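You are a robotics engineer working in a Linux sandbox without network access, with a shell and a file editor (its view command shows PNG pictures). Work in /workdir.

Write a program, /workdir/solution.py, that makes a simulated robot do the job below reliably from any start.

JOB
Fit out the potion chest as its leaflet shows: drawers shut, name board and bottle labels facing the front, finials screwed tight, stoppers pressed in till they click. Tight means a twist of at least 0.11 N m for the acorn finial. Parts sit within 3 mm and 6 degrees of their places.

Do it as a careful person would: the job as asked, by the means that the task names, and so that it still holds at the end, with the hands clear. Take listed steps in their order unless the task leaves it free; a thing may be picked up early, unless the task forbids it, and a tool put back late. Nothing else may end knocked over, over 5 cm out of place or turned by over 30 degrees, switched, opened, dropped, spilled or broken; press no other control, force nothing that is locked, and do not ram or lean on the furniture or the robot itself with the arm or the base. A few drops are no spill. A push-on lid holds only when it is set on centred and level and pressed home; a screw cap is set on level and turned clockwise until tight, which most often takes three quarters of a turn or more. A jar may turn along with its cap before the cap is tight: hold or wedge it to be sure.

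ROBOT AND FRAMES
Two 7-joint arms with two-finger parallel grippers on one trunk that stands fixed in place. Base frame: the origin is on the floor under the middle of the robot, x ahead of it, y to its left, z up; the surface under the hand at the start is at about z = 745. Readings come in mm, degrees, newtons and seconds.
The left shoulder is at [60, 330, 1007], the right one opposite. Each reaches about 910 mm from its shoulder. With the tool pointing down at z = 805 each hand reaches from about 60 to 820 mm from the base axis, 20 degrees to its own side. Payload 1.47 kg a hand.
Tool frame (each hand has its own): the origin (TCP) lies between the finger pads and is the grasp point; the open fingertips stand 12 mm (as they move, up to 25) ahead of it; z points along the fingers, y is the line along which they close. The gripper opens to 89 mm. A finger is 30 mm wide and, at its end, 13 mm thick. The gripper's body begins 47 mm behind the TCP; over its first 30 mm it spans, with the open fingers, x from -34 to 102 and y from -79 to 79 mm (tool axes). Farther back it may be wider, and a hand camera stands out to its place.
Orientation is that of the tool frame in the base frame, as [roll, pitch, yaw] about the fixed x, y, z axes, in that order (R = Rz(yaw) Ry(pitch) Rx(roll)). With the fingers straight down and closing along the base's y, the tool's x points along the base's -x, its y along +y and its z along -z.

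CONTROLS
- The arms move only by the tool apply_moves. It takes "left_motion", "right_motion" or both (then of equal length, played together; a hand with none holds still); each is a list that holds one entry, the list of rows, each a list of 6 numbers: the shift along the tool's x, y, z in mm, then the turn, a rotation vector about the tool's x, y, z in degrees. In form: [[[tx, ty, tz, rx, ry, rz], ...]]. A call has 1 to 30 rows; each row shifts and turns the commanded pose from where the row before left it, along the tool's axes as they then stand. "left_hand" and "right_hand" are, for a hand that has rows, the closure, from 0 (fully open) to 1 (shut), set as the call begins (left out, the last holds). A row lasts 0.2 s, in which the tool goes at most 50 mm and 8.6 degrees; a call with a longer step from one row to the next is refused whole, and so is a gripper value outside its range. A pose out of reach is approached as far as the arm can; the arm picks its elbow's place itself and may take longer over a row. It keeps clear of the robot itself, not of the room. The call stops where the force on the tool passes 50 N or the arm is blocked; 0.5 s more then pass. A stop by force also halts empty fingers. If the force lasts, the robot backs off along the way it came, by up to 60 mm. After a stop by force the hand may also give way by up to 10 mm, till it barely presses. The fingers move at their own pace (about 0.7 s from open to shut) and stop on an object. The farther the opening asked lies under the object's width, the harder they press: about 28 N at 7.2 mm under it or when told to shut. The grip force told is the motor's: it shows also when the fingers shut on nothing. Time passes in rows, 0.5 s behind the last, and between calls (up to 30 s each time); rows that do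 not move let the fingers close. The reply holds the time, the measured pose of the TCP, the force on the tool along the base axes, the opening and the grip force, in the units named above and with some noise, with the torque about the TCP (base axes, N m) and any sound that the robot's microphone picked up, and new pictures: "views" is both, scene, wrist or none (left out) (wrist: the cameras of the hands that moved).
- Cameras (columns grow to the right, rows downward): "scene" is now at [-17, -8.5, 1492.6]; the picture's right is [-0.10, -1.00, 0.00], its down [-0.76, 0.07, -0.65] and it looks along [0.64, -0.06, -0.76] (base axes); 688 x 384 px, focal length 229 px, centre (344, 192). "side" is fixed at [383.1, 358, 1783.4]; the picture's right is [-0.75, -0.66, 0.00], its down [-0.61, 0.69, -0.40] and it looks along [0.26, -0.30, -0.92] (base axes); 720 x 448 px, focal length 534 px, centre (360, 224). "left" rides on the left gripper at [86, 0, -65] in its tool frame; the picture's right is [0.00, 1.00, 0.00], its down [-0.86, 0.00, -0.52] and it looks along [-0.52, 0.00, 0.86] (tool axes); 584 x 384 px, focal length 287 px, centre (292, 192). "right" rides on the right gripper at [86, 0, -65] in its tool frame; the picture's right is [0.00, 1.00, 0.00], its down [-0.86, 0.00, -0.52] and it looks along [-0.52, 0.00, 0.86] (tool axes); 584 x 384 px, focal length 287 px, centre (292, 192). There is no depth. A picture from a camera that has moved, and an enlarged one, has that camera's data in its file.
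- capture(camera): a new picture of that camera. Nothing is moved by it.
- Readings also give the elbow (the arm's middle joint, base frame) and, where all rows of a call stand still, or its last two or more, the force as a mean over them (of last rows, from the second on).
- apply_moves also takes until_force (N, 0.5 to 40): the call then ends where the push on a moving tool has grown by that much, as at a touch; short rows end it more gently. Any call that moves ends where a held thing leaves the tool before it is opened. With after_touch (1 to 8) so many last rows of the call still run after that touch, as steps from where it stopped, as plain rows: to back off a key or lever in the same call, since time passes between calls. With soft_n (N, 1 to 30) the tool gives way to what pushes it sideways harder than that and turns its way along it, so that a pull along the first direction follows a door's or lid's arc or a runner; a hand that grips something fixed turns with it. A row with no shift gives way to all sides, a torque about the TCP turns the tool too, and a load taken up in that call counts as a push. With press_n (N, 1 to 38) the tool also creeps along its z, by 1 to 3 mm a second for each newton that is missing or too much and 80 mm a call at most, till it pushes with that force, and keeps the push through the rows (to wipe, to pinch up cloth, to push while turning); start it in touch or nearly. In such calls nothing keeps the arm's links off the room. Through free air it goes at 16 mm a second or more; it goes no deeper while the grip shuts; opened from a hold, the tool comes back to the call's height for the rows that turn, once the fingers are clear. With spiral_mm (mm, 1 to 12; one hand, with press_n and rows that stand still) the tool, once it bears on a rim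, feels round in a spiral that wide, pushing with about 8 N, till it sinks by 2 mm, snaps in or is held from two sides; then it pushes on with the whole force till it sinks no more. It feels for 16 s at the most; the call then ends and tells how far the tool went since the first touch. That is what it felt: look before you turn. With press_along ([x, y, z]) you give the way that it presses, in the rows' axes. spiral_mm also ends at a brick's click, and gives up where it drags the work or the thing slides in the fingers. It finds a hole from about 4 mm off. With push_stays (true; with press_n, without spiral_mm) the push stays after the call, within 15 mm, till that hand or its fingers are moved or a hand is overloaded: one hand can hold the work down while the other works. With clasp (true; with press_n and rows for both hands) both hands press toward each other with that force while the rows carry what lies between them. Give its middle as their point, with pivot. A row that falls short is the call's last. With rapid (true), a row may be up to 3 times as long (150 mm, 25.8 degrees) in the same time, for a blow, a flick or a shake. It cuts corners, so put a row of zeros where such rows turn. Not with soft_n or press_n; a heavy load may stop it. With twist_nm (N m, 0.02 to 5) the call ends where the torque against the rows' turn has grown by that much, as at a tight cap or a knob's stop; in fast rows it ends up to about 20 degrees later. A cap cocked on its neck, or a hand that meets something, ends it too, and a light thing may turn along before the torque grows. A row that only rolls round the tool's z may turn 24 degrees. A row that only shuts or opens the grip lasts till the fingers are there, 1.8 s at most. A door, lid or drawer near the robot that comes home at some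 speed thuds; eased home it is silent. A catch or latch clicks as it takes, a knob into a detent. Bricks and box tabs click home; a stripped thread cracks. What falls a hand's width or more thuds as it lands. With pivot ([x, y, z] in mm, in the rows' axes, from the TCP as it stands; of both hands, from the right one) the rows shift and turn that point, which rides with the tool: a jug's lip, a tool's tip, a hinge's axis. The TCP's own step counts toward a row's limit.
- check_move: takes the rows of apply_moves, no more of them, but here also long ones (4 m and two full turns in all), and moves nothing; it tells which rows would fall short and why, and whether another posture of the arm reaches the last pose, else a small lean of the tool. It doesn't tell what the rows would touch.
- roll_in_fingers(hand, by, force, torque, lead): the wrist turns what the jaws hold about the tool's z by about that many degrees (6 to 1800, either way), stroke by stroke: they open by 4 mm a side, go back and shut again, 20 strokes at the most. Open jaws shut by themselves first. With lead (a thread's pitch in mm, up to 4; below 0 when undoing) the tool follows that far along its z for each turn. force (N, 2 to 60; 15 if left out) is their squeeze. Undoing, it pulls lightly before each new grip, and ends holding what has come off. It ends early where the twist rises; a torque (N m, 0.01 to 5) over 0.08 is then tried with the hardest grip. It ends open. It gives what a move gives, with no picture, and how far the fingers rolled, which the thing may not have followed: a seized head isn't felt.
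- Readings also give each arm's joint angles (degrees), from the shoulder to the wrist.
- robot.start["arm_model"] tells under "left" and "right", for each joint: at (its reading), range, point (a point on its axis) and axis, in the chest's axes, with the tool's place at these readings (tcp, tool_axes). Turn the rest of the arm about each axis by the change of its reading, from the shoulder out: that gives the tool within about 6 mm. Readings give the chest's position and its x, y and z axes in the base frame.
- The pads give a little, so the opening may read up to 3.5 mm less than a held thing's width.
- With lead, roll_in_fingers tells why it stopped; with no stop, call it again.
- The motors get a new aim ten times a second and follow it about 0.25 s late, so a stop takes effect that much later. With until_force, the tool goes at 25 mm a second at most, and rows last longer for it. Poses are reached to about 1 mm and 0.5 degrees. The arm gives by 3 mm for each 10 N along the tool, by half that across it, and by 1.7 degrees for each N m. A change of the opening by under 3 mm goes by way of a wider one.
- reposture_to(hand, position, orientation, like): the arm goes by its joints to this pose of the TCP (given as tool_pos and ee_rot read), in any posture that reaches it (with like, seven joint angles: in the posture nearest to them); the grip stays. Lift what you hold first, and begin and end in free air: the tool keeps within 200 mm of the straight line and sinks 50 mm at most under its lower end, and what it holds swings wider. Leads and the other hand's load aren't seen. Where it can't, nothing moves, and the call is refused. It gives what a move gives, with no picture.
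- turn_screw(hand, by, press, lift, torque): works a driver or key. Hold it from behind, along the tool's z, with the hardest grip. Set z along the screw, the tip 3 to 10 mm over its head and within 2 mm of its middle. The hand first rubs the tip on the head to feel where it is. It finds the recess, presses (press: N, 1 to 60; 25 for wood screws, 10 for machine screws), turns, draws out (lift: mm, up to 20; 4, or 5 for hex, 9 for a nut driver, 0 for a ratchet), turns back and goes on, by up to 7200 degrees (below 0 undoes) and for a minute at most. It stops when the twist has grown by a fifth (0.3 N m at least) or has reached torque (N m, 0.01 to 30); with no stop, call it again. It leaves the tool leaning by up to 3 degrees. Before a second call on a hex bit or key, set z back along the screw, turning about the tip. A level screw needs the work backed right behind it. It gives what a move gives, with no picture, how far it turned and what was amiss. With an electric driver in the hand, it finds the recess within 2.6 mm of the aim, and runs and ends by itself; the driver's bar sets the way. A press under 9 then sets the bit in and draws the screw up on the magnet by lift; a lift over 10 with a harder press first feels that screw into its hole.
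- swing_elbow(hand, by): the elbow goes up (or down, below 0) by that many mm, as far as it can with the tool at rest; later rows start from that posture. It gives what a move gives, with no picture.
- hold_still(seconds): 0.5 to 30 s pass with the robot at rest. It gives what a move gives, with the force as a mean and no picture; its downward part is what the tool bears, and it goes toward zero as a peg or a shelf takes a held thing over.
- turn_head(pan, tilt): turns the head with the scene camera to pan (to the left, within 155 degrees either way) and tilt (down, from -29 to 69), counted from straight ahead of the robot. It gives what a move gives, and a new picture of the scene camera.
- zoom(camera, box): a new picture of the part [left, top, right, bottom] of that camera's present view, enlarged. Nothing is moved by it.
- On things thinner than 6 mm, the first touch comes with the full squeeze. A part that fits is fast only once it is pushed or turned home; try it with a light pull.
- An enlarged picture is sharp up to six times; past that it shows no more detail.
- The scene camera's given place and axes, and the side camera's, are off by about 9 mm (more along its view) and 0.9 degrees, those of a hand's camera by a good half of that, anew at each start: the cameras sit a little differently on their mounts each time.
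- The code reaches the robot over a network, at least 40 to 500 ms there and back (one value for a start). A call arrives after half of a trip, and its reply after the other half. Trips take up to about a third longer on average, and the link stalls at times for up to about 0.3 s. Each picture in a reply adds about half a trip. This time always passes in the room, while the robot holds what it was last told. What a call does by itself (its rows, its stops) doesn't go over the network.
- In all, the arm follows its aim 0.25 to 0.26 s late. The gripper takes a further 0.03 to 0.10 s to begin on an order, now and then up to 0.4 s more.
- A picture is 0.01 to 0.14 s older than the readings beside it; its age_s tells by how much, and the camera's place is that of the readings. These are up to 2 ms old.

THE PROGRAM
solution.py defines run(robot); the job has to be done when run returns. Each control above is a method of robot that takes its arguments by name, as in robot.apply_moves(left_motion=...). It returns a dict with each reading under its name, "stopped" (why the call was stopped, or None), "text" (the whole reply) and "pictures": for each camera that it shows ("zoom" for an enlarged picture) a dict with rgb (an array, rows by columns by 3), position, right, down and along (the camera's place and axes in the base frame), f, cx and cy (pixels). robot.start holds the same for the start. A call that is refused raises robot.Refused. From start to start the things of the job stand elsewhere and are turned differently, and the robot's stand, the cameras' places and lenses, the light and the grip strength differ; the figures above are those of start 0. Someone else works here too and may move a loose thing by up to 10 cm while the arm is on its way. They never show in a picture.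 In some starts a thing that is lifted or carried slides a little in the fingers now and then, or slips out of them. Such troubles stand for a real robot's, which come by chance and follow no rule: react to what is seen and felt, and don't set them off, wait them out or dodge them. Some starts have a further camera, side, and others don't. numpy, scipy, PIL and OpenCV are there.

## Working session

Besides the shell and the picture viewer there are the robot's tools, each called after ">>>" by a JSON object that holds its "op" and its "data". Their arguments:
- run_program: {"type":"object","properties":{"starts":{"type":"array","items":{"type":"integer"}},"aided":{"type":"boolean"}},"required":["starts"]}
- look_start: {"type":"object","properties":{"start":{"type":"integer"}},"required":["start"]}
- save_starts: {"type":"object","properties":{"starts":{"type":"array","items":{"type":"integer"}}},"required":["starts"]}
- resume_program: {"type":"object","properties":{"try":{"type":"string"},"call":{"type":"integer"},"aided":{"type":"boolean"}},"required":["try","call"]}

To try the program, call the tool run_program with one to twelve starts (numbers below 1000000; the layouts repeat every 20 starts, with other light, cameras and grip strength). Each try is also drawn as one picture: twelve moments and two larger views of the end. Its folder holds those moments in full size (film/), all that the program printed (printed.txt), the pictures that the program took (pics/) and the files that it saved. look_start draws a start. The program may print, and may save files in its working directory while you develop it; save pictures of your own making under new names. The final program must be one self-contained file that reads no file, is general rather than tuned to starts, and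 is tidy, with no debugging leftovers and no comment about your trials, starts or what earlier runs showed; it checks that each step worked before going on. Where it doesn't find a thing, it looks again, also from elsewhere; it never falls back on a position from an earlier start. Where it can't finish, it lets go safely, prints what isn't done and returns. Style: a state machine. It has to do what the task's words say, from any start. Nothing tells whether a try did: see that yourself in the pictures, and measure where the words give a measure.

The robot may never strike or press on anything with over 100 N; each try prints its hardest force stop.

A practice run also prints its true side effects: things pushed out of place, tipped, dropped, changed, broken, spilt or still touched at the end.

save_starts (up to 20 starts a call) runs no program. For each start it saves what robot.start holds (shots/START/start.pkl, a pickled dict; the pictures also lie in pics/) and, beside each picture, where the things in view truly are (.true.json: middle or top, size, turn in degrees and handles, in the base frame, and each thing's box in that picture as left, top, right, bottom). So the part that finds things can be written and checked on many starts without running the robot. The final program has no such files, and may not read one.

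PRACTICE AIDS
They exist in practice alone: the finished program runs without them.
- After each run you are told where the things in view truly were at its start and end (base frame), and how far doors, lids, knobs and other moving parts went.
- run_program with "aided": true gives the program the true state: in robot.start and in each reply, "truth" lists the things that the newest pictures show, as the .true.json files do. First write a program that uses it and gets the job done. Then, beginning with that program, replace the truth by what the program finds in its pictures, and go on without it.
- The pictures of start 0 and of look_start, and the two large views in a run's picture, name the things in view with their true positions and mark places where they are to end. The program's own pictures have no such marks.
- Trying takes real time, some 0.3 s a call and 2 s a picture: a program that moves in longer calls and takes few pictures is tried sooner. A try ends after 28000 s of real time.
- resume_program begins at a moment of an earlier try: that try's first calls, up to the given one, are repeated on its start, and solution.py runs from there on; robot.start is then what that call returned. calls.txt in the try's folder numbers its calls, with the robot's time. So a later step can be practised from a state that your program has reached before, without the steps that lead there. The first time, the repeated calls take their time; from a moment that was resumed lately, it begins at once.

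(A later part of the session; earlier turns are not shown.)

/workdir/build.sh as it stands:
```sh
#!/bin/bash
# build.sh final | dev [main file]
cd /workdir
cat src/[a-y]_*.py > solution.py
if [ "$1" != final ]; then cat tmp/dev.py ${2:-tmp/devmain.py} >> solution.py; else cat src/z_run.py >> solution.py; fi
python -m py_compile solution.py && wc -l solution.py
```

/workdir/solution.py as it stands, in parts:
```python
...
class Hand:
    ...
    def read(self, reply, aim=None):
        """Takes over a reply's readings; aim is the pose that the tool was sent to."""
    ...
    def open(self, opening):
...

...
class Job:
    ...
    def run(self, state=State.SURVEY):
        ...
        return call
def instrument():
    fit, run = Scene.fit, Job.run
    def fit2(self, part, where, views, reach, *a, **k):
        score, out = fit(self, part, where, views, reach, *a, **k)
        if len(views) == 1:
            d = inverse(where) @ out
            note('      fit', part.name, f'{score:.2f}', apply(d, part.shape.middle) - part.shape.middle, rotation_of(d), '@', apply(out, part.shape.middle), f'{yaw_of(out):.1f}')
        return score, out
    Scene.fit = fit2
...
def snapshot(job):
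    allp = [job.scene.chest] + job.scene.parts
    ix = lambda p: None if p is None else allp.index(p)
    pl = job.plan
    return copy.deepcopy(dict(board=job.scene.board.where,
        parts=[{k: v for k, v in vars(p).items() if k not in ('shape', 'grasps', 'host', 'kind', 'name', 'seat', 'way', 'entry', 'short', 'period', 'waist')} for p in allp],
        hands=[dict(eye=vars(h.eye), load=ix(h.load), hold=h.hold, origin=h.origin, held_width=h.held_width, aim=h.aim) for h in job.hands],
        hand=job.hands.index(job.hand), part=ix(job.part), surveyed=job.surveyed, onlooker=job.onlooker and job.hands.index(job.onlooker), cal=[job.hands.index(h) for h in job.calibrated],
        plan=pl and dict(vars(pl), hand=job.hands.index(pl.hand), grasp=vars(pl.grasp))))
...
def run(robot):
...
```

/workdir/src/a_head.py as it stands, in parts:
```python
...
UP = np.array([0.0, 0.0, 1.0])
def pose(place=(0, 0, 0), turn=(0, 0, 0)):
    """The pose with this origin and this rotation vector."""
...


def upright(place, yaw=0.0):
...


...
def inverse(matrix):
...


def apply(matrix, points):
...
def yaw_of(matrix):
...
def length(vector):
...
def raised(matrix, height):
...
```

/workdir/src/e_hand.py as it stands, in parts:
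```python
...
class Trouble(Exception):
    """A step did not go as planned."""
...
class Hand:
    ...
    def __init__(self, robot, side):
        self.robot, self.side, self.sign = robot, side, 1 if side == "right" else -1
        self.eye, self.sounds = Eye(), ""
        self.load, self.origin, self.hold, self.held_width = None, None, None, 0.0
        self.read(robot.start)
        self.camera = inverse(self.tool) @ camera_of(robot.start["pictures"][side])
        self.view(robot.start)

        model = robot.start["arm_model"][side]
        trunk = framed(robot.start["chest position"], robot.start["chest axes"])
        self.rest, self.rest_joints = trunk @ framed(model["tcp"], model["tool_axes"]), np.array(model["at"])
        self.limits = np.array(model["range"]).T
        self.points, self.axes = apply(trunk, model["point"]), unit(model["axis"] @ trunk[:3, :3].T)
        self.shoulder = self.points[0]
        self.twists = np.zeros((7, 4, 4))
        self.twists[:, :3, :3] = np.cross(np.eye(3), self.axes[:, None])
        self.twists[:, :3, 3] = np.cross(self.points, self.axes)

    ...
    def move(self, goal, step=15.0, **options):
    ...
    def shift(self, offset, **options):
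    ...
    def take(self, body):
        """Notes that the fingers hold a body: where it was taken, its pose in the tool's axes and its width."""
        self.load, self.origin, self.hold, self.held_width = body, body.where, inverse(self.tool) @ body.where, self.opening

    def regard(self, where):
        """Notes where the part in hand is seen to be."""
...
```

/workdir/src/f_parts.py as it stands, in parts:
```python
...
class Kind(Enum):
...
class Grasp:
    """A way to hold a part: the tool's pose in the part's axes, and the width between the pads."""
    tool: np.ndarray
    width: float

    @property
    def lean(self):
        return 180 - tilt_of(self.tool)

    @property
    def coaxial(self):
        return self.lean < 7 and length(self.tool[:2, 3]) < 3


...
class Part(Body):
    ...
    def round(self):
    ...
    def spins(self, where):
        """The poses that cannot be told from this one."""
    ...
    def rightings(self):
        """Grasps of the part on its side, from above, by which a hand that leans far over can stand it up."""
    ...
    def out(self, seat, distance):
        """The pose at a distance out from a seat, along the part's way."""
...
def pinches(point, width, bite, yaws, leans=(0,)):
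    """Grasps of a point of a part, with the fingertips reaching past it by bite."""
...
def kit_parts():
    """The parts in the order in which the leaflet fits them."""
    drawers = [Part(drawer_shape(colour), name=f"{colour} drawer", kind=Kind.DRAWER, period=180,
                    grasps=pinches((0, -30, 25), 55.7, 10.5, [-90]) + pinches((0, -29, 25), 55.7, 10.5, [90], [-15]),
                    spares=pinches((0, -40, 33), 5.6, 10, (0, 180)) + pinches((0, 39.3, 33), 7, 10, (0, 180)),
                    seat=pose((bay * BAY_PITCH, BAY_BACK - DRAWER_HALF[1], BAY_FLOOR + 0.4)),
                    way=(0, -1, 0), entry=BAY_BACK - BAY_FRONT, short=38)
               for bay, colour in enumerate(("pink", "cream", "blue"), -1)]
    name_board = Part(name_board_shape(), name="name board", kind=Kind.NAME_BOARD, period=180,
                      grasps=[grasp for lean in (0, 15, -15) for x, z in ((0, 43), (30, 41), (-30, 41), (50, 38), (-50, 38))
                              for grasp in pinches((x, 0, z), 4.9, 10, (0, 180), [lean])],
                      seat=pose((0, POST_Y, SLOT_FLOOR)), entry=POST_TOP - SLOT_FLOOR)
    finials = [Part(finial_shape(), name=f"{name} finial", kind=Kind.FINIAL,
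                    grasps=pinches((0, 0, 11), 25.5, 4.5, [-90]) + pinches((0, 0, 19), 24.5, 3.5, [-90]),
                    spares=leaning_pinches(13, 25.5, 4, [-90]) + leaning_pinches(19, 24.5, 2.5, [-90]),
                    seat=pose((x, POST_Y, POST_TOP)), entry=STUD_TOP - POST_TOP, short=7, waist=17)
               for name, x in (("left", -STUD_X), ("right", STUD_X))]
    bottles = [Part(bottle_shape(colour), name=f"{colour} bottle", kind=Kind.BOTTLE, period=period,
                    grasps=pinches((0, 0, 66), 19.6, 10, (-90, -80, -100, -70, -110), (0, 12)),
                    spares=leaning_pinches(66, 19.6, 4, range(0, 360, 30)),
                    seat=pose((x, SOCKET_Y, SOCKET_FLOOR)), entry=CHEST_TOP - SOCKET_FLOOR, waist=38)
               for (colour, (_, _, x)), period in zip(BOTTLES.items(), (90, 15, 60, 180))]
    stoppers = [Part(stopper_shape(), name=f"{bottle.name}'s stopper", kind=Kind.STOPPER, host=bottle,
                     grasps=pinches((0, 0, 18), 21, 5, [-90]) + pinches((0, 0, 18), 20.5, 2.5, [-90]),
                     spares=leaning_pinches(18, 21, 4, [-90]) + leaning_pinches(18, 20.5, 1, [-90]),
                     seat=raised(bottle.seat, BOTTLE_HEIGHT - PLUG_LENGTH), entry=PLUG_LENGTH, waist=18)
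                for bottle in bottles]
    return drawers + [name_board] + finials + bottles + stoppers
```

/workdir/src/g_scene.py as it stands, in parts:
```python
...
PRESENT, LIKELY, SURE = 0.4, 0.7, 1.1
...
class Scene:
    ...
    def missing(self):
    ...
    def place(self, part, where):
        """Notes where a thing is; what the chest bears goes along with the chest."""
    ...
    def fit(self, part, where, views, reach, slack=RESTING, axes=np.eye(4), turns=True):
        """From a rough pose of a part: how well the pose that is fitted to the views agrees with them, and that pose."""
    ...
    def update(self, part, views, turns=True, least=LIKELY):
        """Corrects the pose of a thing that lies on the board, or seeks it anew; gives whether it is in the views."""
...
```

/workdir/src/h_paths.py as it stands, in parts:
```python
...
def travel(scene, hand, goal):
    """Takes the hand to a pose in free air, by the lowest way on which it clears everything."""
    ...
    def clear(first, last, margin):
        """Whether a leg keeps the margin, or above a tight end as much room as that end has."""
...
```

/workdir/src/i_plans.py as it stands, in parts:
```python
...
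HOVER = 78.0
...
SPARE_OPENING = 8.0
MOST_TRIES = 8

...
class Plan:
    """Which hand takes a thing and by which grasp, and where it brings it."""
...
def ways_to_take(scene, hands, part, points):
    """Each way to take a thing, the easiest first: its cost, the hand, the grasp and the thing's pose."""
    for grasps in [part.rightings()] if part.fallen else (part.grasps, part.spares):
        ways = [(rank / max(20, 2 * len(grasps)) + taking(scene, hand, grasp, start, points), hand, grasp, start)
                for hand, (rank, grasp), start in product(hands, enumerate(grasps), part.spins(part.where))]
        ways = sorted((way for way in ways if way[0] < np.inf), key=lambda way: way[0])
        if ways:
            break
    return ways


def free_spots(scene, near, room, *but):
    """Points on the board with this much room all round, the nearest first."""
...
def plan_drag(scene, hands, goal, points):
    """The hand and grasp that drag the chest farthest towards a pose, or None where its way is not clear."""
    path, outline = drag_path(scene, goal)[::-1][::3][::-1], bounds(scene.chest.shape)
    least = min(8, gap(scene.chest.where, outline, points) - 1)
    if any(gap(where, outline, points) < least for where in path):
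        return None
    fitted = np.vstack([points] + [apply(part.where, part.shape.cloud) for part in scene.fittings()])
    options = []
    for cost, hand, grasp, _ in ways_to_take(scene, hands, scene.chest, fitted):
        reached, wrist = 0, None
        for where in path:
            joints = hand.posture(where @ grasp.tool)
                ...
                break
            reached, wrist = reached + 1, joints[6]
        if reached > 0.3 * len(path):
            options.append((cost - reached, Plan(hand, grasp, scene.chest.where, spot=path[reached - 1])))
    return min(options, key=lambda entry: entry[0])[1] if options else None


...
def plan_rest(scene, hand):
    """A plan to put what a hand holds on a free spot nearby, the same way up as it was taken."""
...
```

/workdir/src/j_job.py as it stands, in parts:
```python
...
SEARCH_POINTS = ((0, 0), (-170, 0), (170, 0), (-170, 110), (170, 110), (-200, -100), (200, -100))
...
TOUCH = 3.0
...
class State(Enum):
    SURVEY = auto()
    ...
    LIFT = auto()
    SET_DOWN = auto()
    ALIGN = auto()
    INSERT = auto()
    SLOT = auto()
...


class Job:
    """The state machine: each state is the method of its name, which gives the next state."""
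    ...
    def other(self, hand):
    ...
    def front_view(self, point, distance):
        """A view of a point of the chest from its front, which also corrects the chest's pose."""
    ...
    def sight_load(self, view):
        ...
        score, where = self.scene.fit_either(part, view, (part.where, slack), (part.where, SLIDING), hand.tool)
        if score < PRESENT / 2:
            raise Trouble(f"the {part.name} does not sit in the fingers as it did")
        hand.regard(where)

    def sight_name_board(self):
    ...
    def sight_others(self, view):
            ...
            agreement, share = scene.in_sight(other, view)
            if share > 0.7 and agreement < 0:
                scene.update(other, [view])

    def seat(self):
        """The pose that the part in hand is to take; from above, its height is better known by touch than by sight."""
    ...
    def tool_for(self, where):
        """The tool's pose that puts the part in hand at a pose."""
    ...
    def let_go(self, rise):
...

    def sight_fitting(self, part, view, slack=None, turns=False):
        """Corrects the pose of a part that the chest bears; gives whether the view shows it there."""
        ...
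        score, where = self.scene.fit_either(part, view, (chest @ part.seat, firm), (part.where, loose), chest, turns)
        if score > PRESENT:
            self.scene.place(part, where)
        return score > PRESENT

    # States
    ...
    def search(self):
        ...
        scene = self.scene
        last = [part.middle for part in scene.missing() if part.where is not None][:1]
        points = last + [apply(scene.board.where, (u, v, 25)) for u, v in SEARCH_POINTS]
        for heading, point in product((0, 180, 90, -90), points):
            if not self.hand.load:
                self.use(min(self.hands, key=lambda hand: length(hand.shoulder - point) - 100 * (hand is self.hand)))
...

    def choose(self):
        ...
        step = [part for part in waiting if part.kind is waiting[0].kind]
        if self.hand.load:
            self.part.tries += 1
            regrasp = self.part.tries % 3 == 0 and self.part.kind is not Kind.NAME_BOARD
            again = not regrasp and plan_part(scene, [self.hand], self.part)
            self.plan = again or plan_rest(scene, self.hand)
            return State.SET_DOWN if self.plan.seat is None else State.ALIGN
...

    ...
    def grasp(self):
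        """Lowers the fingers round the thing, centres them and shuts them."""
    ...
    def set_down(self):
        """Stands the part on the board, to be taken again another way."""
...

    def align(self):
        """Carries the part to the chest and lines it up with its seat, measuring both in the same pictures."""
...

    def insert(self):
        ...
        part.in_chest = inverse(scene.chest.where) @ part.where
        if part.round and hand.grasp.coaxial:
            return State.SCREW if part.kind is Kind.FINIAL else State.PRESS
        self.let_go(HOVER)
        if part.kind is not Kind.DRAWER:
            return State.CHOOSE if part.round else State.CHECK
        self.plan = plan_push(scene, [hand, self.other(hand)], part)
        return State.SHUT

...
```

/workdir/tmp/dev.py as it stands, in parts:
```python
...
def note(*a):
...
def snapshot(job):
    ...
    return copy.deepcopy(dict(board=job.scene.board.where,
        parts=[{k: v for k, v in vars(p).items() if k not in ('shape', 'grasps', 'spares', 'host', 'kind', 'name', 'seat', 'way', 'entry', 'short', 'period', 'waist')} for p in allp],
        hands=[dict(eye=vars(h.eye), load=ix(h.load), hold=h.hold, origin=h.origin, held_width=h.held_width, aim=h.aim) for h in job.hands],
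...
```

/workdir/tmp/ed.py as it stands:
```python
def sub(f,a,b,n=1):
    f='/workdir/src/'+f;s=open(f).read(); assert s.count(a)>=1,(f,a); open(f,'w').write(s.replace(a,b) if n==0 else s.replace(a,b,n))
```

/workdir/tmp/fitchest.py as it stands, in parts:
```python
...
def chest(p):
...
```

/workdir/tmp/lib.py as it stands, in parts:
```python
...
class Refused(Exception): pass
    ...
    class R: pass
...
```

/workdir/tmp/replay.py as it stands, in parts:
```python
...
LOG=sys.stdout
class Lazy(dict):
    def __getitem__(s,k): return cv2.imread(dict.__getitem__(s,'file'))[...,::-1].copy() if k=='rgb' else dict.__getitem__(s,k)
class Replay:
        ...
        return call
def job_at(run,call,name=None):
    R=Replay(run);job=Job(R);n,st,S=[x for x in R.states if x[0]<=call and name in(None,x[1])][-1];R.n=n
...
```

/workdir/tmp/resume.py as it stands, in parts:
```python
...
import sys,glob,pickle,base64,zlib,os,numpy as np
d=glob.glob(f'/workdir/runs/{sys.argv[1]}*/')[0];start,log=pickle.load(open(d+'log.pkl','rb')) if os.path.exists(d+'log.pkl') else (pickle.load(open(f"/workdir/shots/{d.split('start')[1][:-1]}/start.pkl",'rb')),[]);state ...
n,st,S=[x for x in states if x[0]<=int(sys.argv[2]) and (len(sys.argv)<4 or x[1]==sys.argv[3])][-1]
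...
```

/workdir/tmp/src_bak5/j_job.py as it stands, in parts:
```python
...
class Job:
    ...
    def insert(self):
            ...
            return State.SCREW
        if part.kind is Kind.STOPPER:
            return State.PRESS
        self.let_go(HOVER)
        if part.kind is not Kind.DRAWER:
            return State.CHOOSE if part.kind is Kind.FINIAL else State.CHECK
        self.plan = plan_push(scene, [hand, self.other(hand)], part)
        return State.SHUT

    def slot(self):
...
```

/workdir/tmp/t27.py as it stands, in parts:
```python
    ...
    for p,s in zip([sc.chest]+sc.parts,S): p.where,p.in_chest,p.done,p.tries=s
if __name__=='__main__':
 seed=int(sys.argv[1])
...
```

```bash
cd /workdir/tmp; python - <<'E'
from ed import sub
sub('f_parts.py',' + pinches((0, 0, 19), 24.5, 3.5, [-90]),',',')
sub('f_parts.py',' + pinches((0, 0, 18), 20.5, 2.5, [-90]),',',')
sub('f_parts.py','''
    @property
    def coaxial(self):
        return self.lean < 7 and length(self.tool[:2, 3]) < 3
''','')
sub('j_job.py','''        if part.round and hand.grasp.coaxial:
            return State.SCREW if part.kind is Kind.FINIAL else State.PRESS
        self.let_go(HOVER)
        if part.kind is not Kind.DRAWER:
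            return State.CHOOSE if part.round else State.CHECK
''','''        if part.kind is Kind.STOPPER:
            return State.PRESS
        if part.kind is Kind.FINIAL and hand.grasp.lean < 7 and length(hand.grasp.tool[:3, 3] - part.grasps[0].tool[:3, 3]) < 4:
            return State.SCREW
        self.let_go(HOVER)
        if part.kind is not Kind.DRAWER:
            return State.CHOOSE if part.kind is Kind.FINIAL else State.CHECK
''')
sub('i_plans.py','''    for grasps in [part.rightings()] if part.fallen else (part.grasps, part.spares):
''','''    starts = part.spins(part.where)
    if part.host and part.in_chest is not None:
        starts = [upright(part.where[:3, 3], yaw_of(scene.chest.where @ seat)) for seat in part.seats]
    for grasps in [part.rightings()] if part.fallen else (part.grasps, part.spares):
''')
sub('i_plans.py','enumerate(grasps), part.spins(part.where))]','enumerate(grasps), starts)]')
sub('i_plans.py','''        if reached > 0.3 * len(path):
            options.append((cost - reached, Plan(''','''        if reached > 0.3 * len(path):
            may_tip = abs(grasp.tool[0, 1]) > 0.5       # the pads do not face the chest's front and back
            options.append((cost - reached + 100 * may_tip, Plan(''')
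sub('j_job.py','''            if share > 0.7 and agreement < 0:
                scene.update(other, [view])
''','''            if share > 0.7 and agreement < 0 and scene.fit(other, other.where, [view], 5, turns=False)[0] < PRESENT:
                scene.update(other, [view], least=SURE)
''')
# seat check
sub('j_job.py','''    def sight_fitting(self, part, view, slack=None, turns=False):''','''    def sight_fitting(self, part, view, slack=None, turns=False, least=PRESENT):''')
sub('j_job.py','''        if score > PRESENT:
            self.scene.place(part, where)
        return score > PRESENT
''','''        if score > least:
            part.in_chest = part.seat
            self.scene.place(part, where)
        return score > least
''')
sub('j_job.py','''        last = [part.middle for part in scene.missing() if part.where is not None][:1]
        points = last + [apply(scene.board.where, (u, v, 25)) for u, v in SEARCH_POINTS]
        for heading, point in product((0, 180, 90, -90), points):
''','''        lost = [part for part in scene.missing() if part.where is not None]
        points = [part.middle for part in lost[:1]] + [apply(scene.board.where, (u, v, 25)) for u, v in SEARCH_POINTS]
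        for part in lost if scene.chest.seen and not self.hand.load else []:
            seat, part.in_chest = scene.chest.where @ part.seat, None
            if part.tries and length((part.where - seat)[:2, 3]) < 20:
                part.where = part.out(seat, part.short)
                if self.sight_fitting(part, self.front_view(part.middle, 190), least=LIKELY):
                    return State.CHOOSE
        for heading, point in product((0, 180, 90, -90), points):
''')
# unload
sub('j_job.py','''    SET_DOWN = auto()
''','''    SET_DOWN = auto()
    UNLOAD = auto()
''')
sub('j_job.py','''        if score < PRESENT / 2:
            raise Trouble(f"the {part.name} does not sit in the fingers as it did")
        hand.regard(where)
''','''        hand.askew = score < PRESENT / 2
        if hand.askew:
            raise Trouble(f"the {part.name} does not sit in the fingers as it did")
        hand.regard(where)
''')
sub('j_job.py','''        if self.hand.load:
            self.part.tries += 1
''','''        if self.hand.load and self.hand.askew:
            return State.UNLOAD
        if self.hand.load:
            self.part.tries += 1
''')
sub('j_job.py','''    def align(self):''','''    def unload(self):
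        """Lowers the part, which may hang lower than it did, till it touches a free spot, and lets it settle there."""
        scene, hand, part = self.scene, self.hand, self.part
        goal = self.tool_for(plan_rest(scene, hand).spot)
        hand.regard(raised(part.where, -50))
        travel(scene, hand, raised(goal, HOVER + 20))
        hand.shift(-200 * UP, step=4, until_force=TOUCH)
        self.let_go(HOVER)
        part.seen = False
        return State.CHOOSE

    def align(self):''')
sub('j_job.py','''        if self.hand.load:
            self.plan = plan_rest(self.scene, self.hand)
            self.set_down()
        return State.FINISH
''','''        if self.hand.load:
            self.unload()
        return State.FINISH
''')
sub('e_hand.py','''self.held_width = None, None, None, 0.0
''','''self.held_width = None, None, None, 0.0
        self.askew = False      # whether the load has turned in the fingers, so that its pose is not known
''')
sub('e_hand.py','''        self.load, self.origin, self.hold, self.held_width = body, body.where, inverse(self.tool) @ body.where, self.opening
''','''        self.load, self.origin, self.hold = body, body.where, inverse(self.tool) @ body.where
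        self.held_width, self.askew = self.opening, False
''')
E
grep -n "def plan_rest" -A8 ../src/i_plans.py; ls ../runs/033_start111; sed -n 95,103p ../runs/033_start111/calls.txt | cut -c1-120
```

```text
253:def plan_rest(scene, hand):
254-    """A plan to put what a hand holds on a free spot nearby, the same way up as it was taken."""
255-    part, way = hand.load, (hand, hand.grasp)
256-    plan = plan_relay(scene, part, [(0.0, *way, part.where)], [way], scene.resting(part, hand.origin), part.middle)
257-    if not plan:
258-        raise Trouble(f"there is no room to set the {part.name} down")
259-    return plan
calls.txt
film
film.png
log.pkl
pics
printed.txt
solution.py
states.pkl
trace.txt
95 248.0 s apply_moves
96 251.9 s apply_moves
97 252.7 s apply_moves
98 254.1 s apply_moves
99 256.1 s apply_moves
100 259.9 s apply_moves
101 260.8 s apply_moves
102 262.9 s reposture_to
103 263.7 s apply_moves
```

```bash
cd /workdir/tmp; cat > regen.py <<'E'
"regen.py RUN UPTO: remakes states.pkl by replaying the log through the run's own program"
import sys,glob,pickle,os,cv2
d=glob.glob(f'/workdir/runs/{sys.argv[1]}*/')[0];src=open(d+'solution.py').read().replace("('shape', 'grasps', 'host'","('shape', 'grasps', 'spares', 'host'")
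G={'__name__':'__main__'};pickle.dump([],open(d+'states.pkl','wb'));exec(src,G)
rp=open('replay.py').read();rp=rp[rp.index('class Lazy'):rp.index('def job_at')]
class Refused(Exception): pass
exec(rp);R=Replay(sys.argv[1]);R.log=R.log[:int(sys.argv[2])];G['LOG']=open(os.devnull,'w');G['instrument']()
try: G['Job'](R).run()
except SystemExit as e: print(e)
pickle.dump(G['STATES'],open(d+'states.pkl','wb'));print(len(G['STATES']),G['STATES'][-1][:2])
E
(timeout 500 python regen.py 033_start111 102 | cut -c1-200 & timeout 550 python regen.py 033_start119 476 | cut -c1-200; wait)
```

```text
insert: the pink drawer slipped out of the fingers
diverged at 84: apply_moves {'right_motion': [[[0.0, -2.842170943040401e-14, 0.0, 0.0, 0.0, 0.0], [0, 0, 0, 0, 0, 0], [0, 0, 0, 0, 0, 0], [0, 0, 0, 0, 0, 0]]], 'right_hand': 0.8616422947131609}
11 (83, 'RECOVER')
lift: the cream drawer does not sit in the fingers as it did
diverged at 103: apply_moves {'right_motion': [[[0.0, -2.842170943040401e-14, 1.1368683772161603e-13, 0.0, 0.0, 0.0]]], 'views': 'wrist'}
19 (101, 'ALIGN')
```

```bash
cd /workdir; ls runs/033_start119/pics | wc -l; grep -c capture runs/033_start119/trace.txt; UNTIL=1 python tmp/resume.py 033_start111 99 LIFT
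```

```text
358
171
2236 solution.py
resume 033_start111 call 99 LIFT
```

>>> {"op": "resume_program", "data": {"try": "033_start111", "call": 99, "aided": true}}

```text
start 111: the program ran to its end; ended at 348 s after 41 calls; force stops 0; side effects: none; picture: runs/034_start111/film.png
truly, at the start (base frame, mm): potion chest middle [518.0, -237.0, 854.0], turned -90.0 degrees; pink chest drawer middle [315.0, 57.0, 773.0], turned -90.0 degrees; cream chest drawer middle [316.0, -38.0, 773.0], turned -90.0 degrees; blue chest drawer middle [337.0, 167.0, 773.0], turned 131.0 degrees; potions name board middle [548.0, 54.0, 783.0], turned -90.0 degrees; purple potion bottle middle [448.0, 83.0, 789.0], turned -65.0 degrees; teal potion bottle middle [473.0, 13.0, 789.0], turned -120.0 degrees; orange potion bottle middle [487.0, 156.0, 789.0], turned 94.0 degrees; red potion bottle middle [408.0, 2.0, 789.0], turned -70.0 degrees; acorn finial middle [444.0, -67.0, 770.0], turned 90.0 degrees; acorn finial middle [507.0, -60.0, 770.0], turned -160.0 degrees; cork stopper middle [279.0, -149.0, 770.0], turned 90.0 degrees; cork stopper middle [280.0, -209.0, 770.0], turned 90.0 degrees; cork stopper middle [280.0, -269.0, 770.0], turned 90.0 degrees; cork stopper middle [281.0, -329.0, 770.0], turned 90.0 degrees; chest project board middle [414.0, -97.0, 755.0], turned -90.0 degrees
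truly, at the end (base frame, mm): potion chest middle [520.0, -236.0, 854.0], turned -90.0 degrees; pink chest drawer middle [512.0, -170.0, 789.0], turned -90.0 degrees; cream chest drawer middle [511.0, -236.0, 789.0], turned -90.0 degrees; blue chest drawer middle [337.0, 167.0, 773.0], turned 131.0 degrees; potions name board middle [548.0, 54.0, 783.0], turned -90.0 degrees; purple potion bottle middle [448.0, 83.0, 789.0], turned -65.0 degrees; teal potion bottle middle [473.0, 13.0, 789.0], turned -120.0 degrees; orange potion bottle middle [487.0, 156.0, 789.0], turned 94.0 degrees; red potion bottle middle [408.0, 2.0, 789.0], turned -70.0 degrees; acorn finial middle [444.0, -67.0, 770.0], turned 90.0 degrees; acorn finial middle [507.0, -60.0, 770.0], turned -160.0 degrees; cork stopper middle [279.0, -149.0, 770.0], turned 90.0 degrees; cork stopper middle [280.0, -209.0, 770.0], turned 90.0 degrees; cork stopper middle [280.0, -269.0, 770.0], turned 90.0 degrees; cork stopper middle [281.0, -329.0, 770.0], turned 90.0 degrees; chest project board middle [414.0, -97.0, 755.0], turned -90.0 degrees
lift: the cream drawer does not sit in the fingers as it did
real 83 cpu 11 sim 348 calls 140
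```

```bash
cd /workdir; cat > tmp/force.py <<'E'
"force.py RUN CALL STATE UNTIL NAME [args]: resume with a forced mishap"
import sys,os,subprocess
CODE={
'drop':'''
al=Job.align;once=[]
def drop(self):
    if once: return al(self)
    once.append(1);h=self.hand;p=self.part
    spot=free_spots(self.scene,p.middle,75,p)[0]
    travel(self.scene,h,self.tool_for(upright(spot+70*UP,yaw_of(p.where))))
    h.move(h.aim@pose(turn=(%s,%s,0)));h.shift(-45*UP);h.open(80);h.load=None;p.seen=False
    raise Trouble('forced drop')
Job.align=drop
''',
'spare':'''
import itertools
p=[q for q in job.scene.parts if not q.done][0];keep=p.grasps;gi=[%s];ap=Job.lift
p.spares=[p.spares[i] for i in gi];wt=ways_to_take;once=[]
def wt2(scene,hands,part,points):
    if part is p and not once:
        p.grasps=[];r=wt(scene,hands,part,points);p.grasps=keep;return r
    return wt(scene,hands,part,points)
def lift(self): once.append(1);return ap(self)
Job.lift=lift;globals()['ways_to_take']=wt2
''',
'noclick':'''
pr=Job.press;once=[]
def press(self):
    if once: return pr(self)
    once.append(1);self.scene.place(self.part,self.seat());self.let_go(45);self.part.seen=False
    raise Trouble('forced loss')
Job.press=press
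'''}
run,call,state,until,name,*a=sys.argv[1:]
code=CODE[name]%tuple(a)
subprocess.run(['python','/workdir/tmp/resume.py',run,call,state],env=dict(os.environ,UNTIL=until,EXTRA=f'globals().update(job=job);exec({code!r},globals())'))
E
grep "^== " runs/032_start81/trace.txt | grep -E "CHOOSE|ALIGN" | cut -c4-60 | tr '\n' ';'
```

```text
CHOOSE call 39  right cpu 30;CHOOSE call 53  left cpu 51;ALIGN call 67 pink drawer right cpu 57;CHOOSE call 89 pink drawer right cpu 59;ALIGN call 98 cream drawer right cpu 63;CHOOSE call 121 cream drawer right cpu 65;ALIGN call 130 blue drawer right cpu 69;CHOOSE call 154 blue drawer right cpu 71;ALIGN call 166 name board right cpu 77;CHOOSE call 193 name board right cpu 82;ALIGN call 205 left finial right cpu 84;CHOOSE call 223 left finial right cpu 86;ALIGN call 235 right finial right cpu 87;CHOOSE call 256 right finial right cpu 89;ALIGN call 268 purple bottle left cpu 90;CHOOSE call 280 purple bottle left cpu 92;CHOOSE call 288 teal bottle right cpu 93;ALIGN call 298 teal bottle right cpu 94;CHOOSE call 313 teal bottle right cpu 97;ALIGN call 322 orange bottle right cpu 98;CHOOSE call 340 orange bottle right cpu 101;ALIGN call 349 red bottle right cpu 101;CHOOSE call 364 red bottle right cpu 104;ALIGN call 375 purple bottle's stopper right cpu 105;CHOOSE call 389 purple bottle's stopper right cpu 107;ALIGN call 400 teal bottle's stopper right cpu 107;CHOOSE call 417 teal bottle's stopper right cpu 110;ALIGN call 426 orange bottle's stopper right cpu 111;CHOOSE call 438 orange bottle's stopper right cpu 113;ALIGN call 449 red bottle's stopper right cpu 114;CHOOSE call 466 red bottle's stopper right cpu 116;
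```

```bash
cd /workdir; python tmp/force.py 032_start81 322 ALIGN 1 drop 0 45
```

```text
2236 solution.py
resume 032_start81 call 322 ALIGN
```

>>> {"op": "resume_program", "data": {"try": "032_start81", "call": 322, "aided": true}}

```text
start 81: the program ran to its end; ended at 1391 s after 236 calls; force stops 0; side effects: none; picture: runs/035_start81/film.png
truly, at the start (base frame, mm): potion chest middle [514.0, -278.0, 854.0], turned -90.0 degrees; pink chest drawer middle [315.0, 18.0, 773.0], turned -90.0 degrees; cream chest drawer middle [315.0, -77.0, 773.0], turned -90.0 degrees; blue chest drawer middle [316.0, 113.0, 773.0], turned -90.0 degrees; potions name board middle [548.0, 12.0, 783.0], turned -90.0 degrees; purple potion bottle middle [448.0, 42.0, 789.0], turned -65.0 degrees; teal potion bottle middle [490.0, -37.0, 789.0], turned 173.0 degrees; orange potion bottle middle [489.0, 104.0, 789.0], turned -65.0 degrees; red potion bottle middle [407.0, -37.0, 789.0], turned -70.0 degrees; acorn finial middle [462.0, -111.0, 770.0], turned 153.0 degrees; acorn finial middle [517.0, -108.0, 770.0], turned 90.0 degrees; cork stopper middle [276.0, -186.0, 770.0], turned 90.0 degrees; cork stopper middle [276.0, -246.0, 770.0], turned 90.0 degrees; cork stopper middle [276.0, -306.0, 770.0], turned 90.0 degrees; cork stopper middle [275.0, -366.0, 770.0], turned 90.0 degrees; chest project board middle [412.0, -137.0, 755.0], turned -90.0 degrees
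truly, at the end (base frame, mm): potion chest middle [519.0, -276.0, 854.0], turned -93.0 degrees; pink chest drawer middle [512.0, -210.0, 789.0], turned -92.0 degrees; cream chest drawer middle [418.0, -267.0, 773.0], turned -94.0 degrees; blue chest drawer middle [309.0, 20.0, 773.0], turned -95.0 degrees; potions name board middle [520.0, -264.0, 834.0], turned -81.0 degrees; purple potion bottle middle [501.0, -204.0, 872.0], turned -91.0 degrees; teal potion bottle middle [502.0, -253.0, 872.0], turned -91.0 degrees; orange potion bottle middle [415.0, -331.0, 769.0], turned -4.0 degrees; red potion bottle middle [408.0, -37.0, 789.0], turned -70.0 degrees; acorn finial middle [383.0, -205.0, 766.0], turned 1.0 degrees; acorn finial middle [553.0, -375.0, 961.0], turned -158.0 degrees; cork stopper middle [277.0, -186.0, 770.0], turned 90.0 degrees; cork stopper middle [276.0, -246.0, 770.0], turned 90.0 degrees; cork stopper middle [276.0, -306.0, 770.0], turned 90.0 degrees; cork stopper middle [276.0, -366.0, 770.0], turned 90.0 degrees; half moon middle [372.0, 503.0, 751.0], turned -65.0 degrees
hest
set_down: the orange bottle met something on its way down
align: the orange bottle met something on its way to the chest
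align: the orange bottle met something on its way to the chest
set_down: the orange bottle met something on its way down
align: the orange bottle met something on its way to the chest
align: the orange bottle met something on its way to the chest
set_down: the orange bottle met something on its way down
align: the orange bottle met something on its way to the chest
align: the orange bottle met something on its way to the chest
set_down: the orange bottle met something on its way down
align: the orange bottle met something on its way to the chest
align: the orange bottle met something on its way to the chest
set_down: the orange bottle met something on its way down
align: the orange bottle met something on its way to the chest
align: the orange bottle met something on its way to the chest
set_down: the orange bottle met something on its way down
align: the orange bottle met something on its way to the chest
align: the orange bottle met something on its way to the chest
set_down: the orange bottle met something on its way down
align: the orange bottle met something on its way to the chest
align: the orange bottle met something on its way to the chest
set_down: the orange bottle met something on its way down
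align: the orange bottle met something on its way to the chest
align: the orange bottle met something on its way to the chest
set_down: the orange bottle met something on its way down
align: the orange bottle met something on its way to the chest
align: the orange bottle met something on its way to the chest
set_down: the orange bottle met something on its way down
align: the orange bottle met something on its way to the chest
align: the orange bottle met something on its way to the chest
set_down: the orange bottle met something on its way down
align: the orange bottle met something on its way to the chest
align: the orange bottle met something on its way to the chest
set_down: the orange bottle met something on its way down
align: the orange bottle met something on its way to the chest
align: the orange bottle met something on its way to the chest
set_down: the orange bottle met something on its way down
align: the orange bottle met something on its way to the chest
not done: orange bottle, red bottle, purple bottle's stopper, teal bottle's stopper, orange bottle's stopper, red bottle's stopper
real 800 cpu 42 sim 1390 calls 558
```

```bash
cd /workdir/tmp; python - <<'E'
from ed import sub
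sub('i_plans.py','MOST_TRIES = 8','MOST_TRIES = 12')
sub('j_job.py','''            self.part.tries += 1
            regrasp''','''            self.part.tries += 1
            if self.part.tries > MOST_TRIES:
                return State.GIVE_UP
            regrasp''')
E
cat > stress.py <<'E'
def dev_main(robot):
    job = Job(robot); P = job.scene.parts
    rng = np.random.default_rng(int(abs(robot.start['pictures']['left']['rgb'].astype(int).sum())) % 100000)
    f, b, s = rng.permutation([4, 5]), rng.permutation([6, 7, 8, 9]), rng.permutation([10, 11, 12, 13])
    drops = {P[f[0]], P[b[0]], P[s[0]]}; spare = {P[rng.integers(3)], P[f[1]], P[b[1]], P[s[1]]}; lose = {P[s[2]]}
    al, pr, lift, wt = Job.align, Job.press, Job.lift, ways_to_take
    def drop(self):
        h, p = self.hand, self.part
        if p not in drops: return al(self)
        drops.remove(p); spots = free_spots(self.scene, p.middle, 55, p)[:25]; a = rng.uniform(0, 6.28)
        goal = self.tool_for(upright(spots[rng.integers(len(spots))] + 85 * UP, yaw_of(p.where)))
        travel(self.scene, h, goal)
        h.move(h.aim @ pose(turn=(35 * np.cos(a), 35 * np.sin(a), 0))); h.shift(-25 * UP); h.open(60); p.seen = False; h.move(goal)
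        note('   FORCED DROP', p.name)
        raise Trouble('forced drop of ' + p.name)
    def press(self):
        if self.part not in lose: return pr(self)
        lose.clear(); self.scene.place(self.part, self.seat()); self.let_go(45); self.part.seen = False
        raise Trouble('forced loss')
    picks = {p: [p.spares[i] for i in rng.permutation(len(p.spares))[:4]] for p in spare}
    def wt2(scene, hands, part, points):
        if part in spare and part.in_chest is None and job.scene.chest.tries < 99 and sys._getframe(1).f_code.co_name == 'plan_part':
            keep = part.grasps, part.spares; part.grasps, part.spares = [], picks[part]
            r = wt(scene, hands, part, points); part.grasps, part.spares = keep
            if r: return r
        return wt(scene, hands, part, points)
    def lift2(self):
        if self.part in spare: note('   FORCED SPARE', self.part.name, self.plan.grasp.tool[:3, 3], round(self.plan.grasp.lean), self.plan.seat is None)
        spare.discard(self.part); return lift(self)
    Job.align, Job.press, Job.lift = drop, press, lift2; globals()['ways_to_take'] = wt2
    job.run()
E
cd ..; ./build.sh dev tmp/stress.py
```

```text
2253 solution.py
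```

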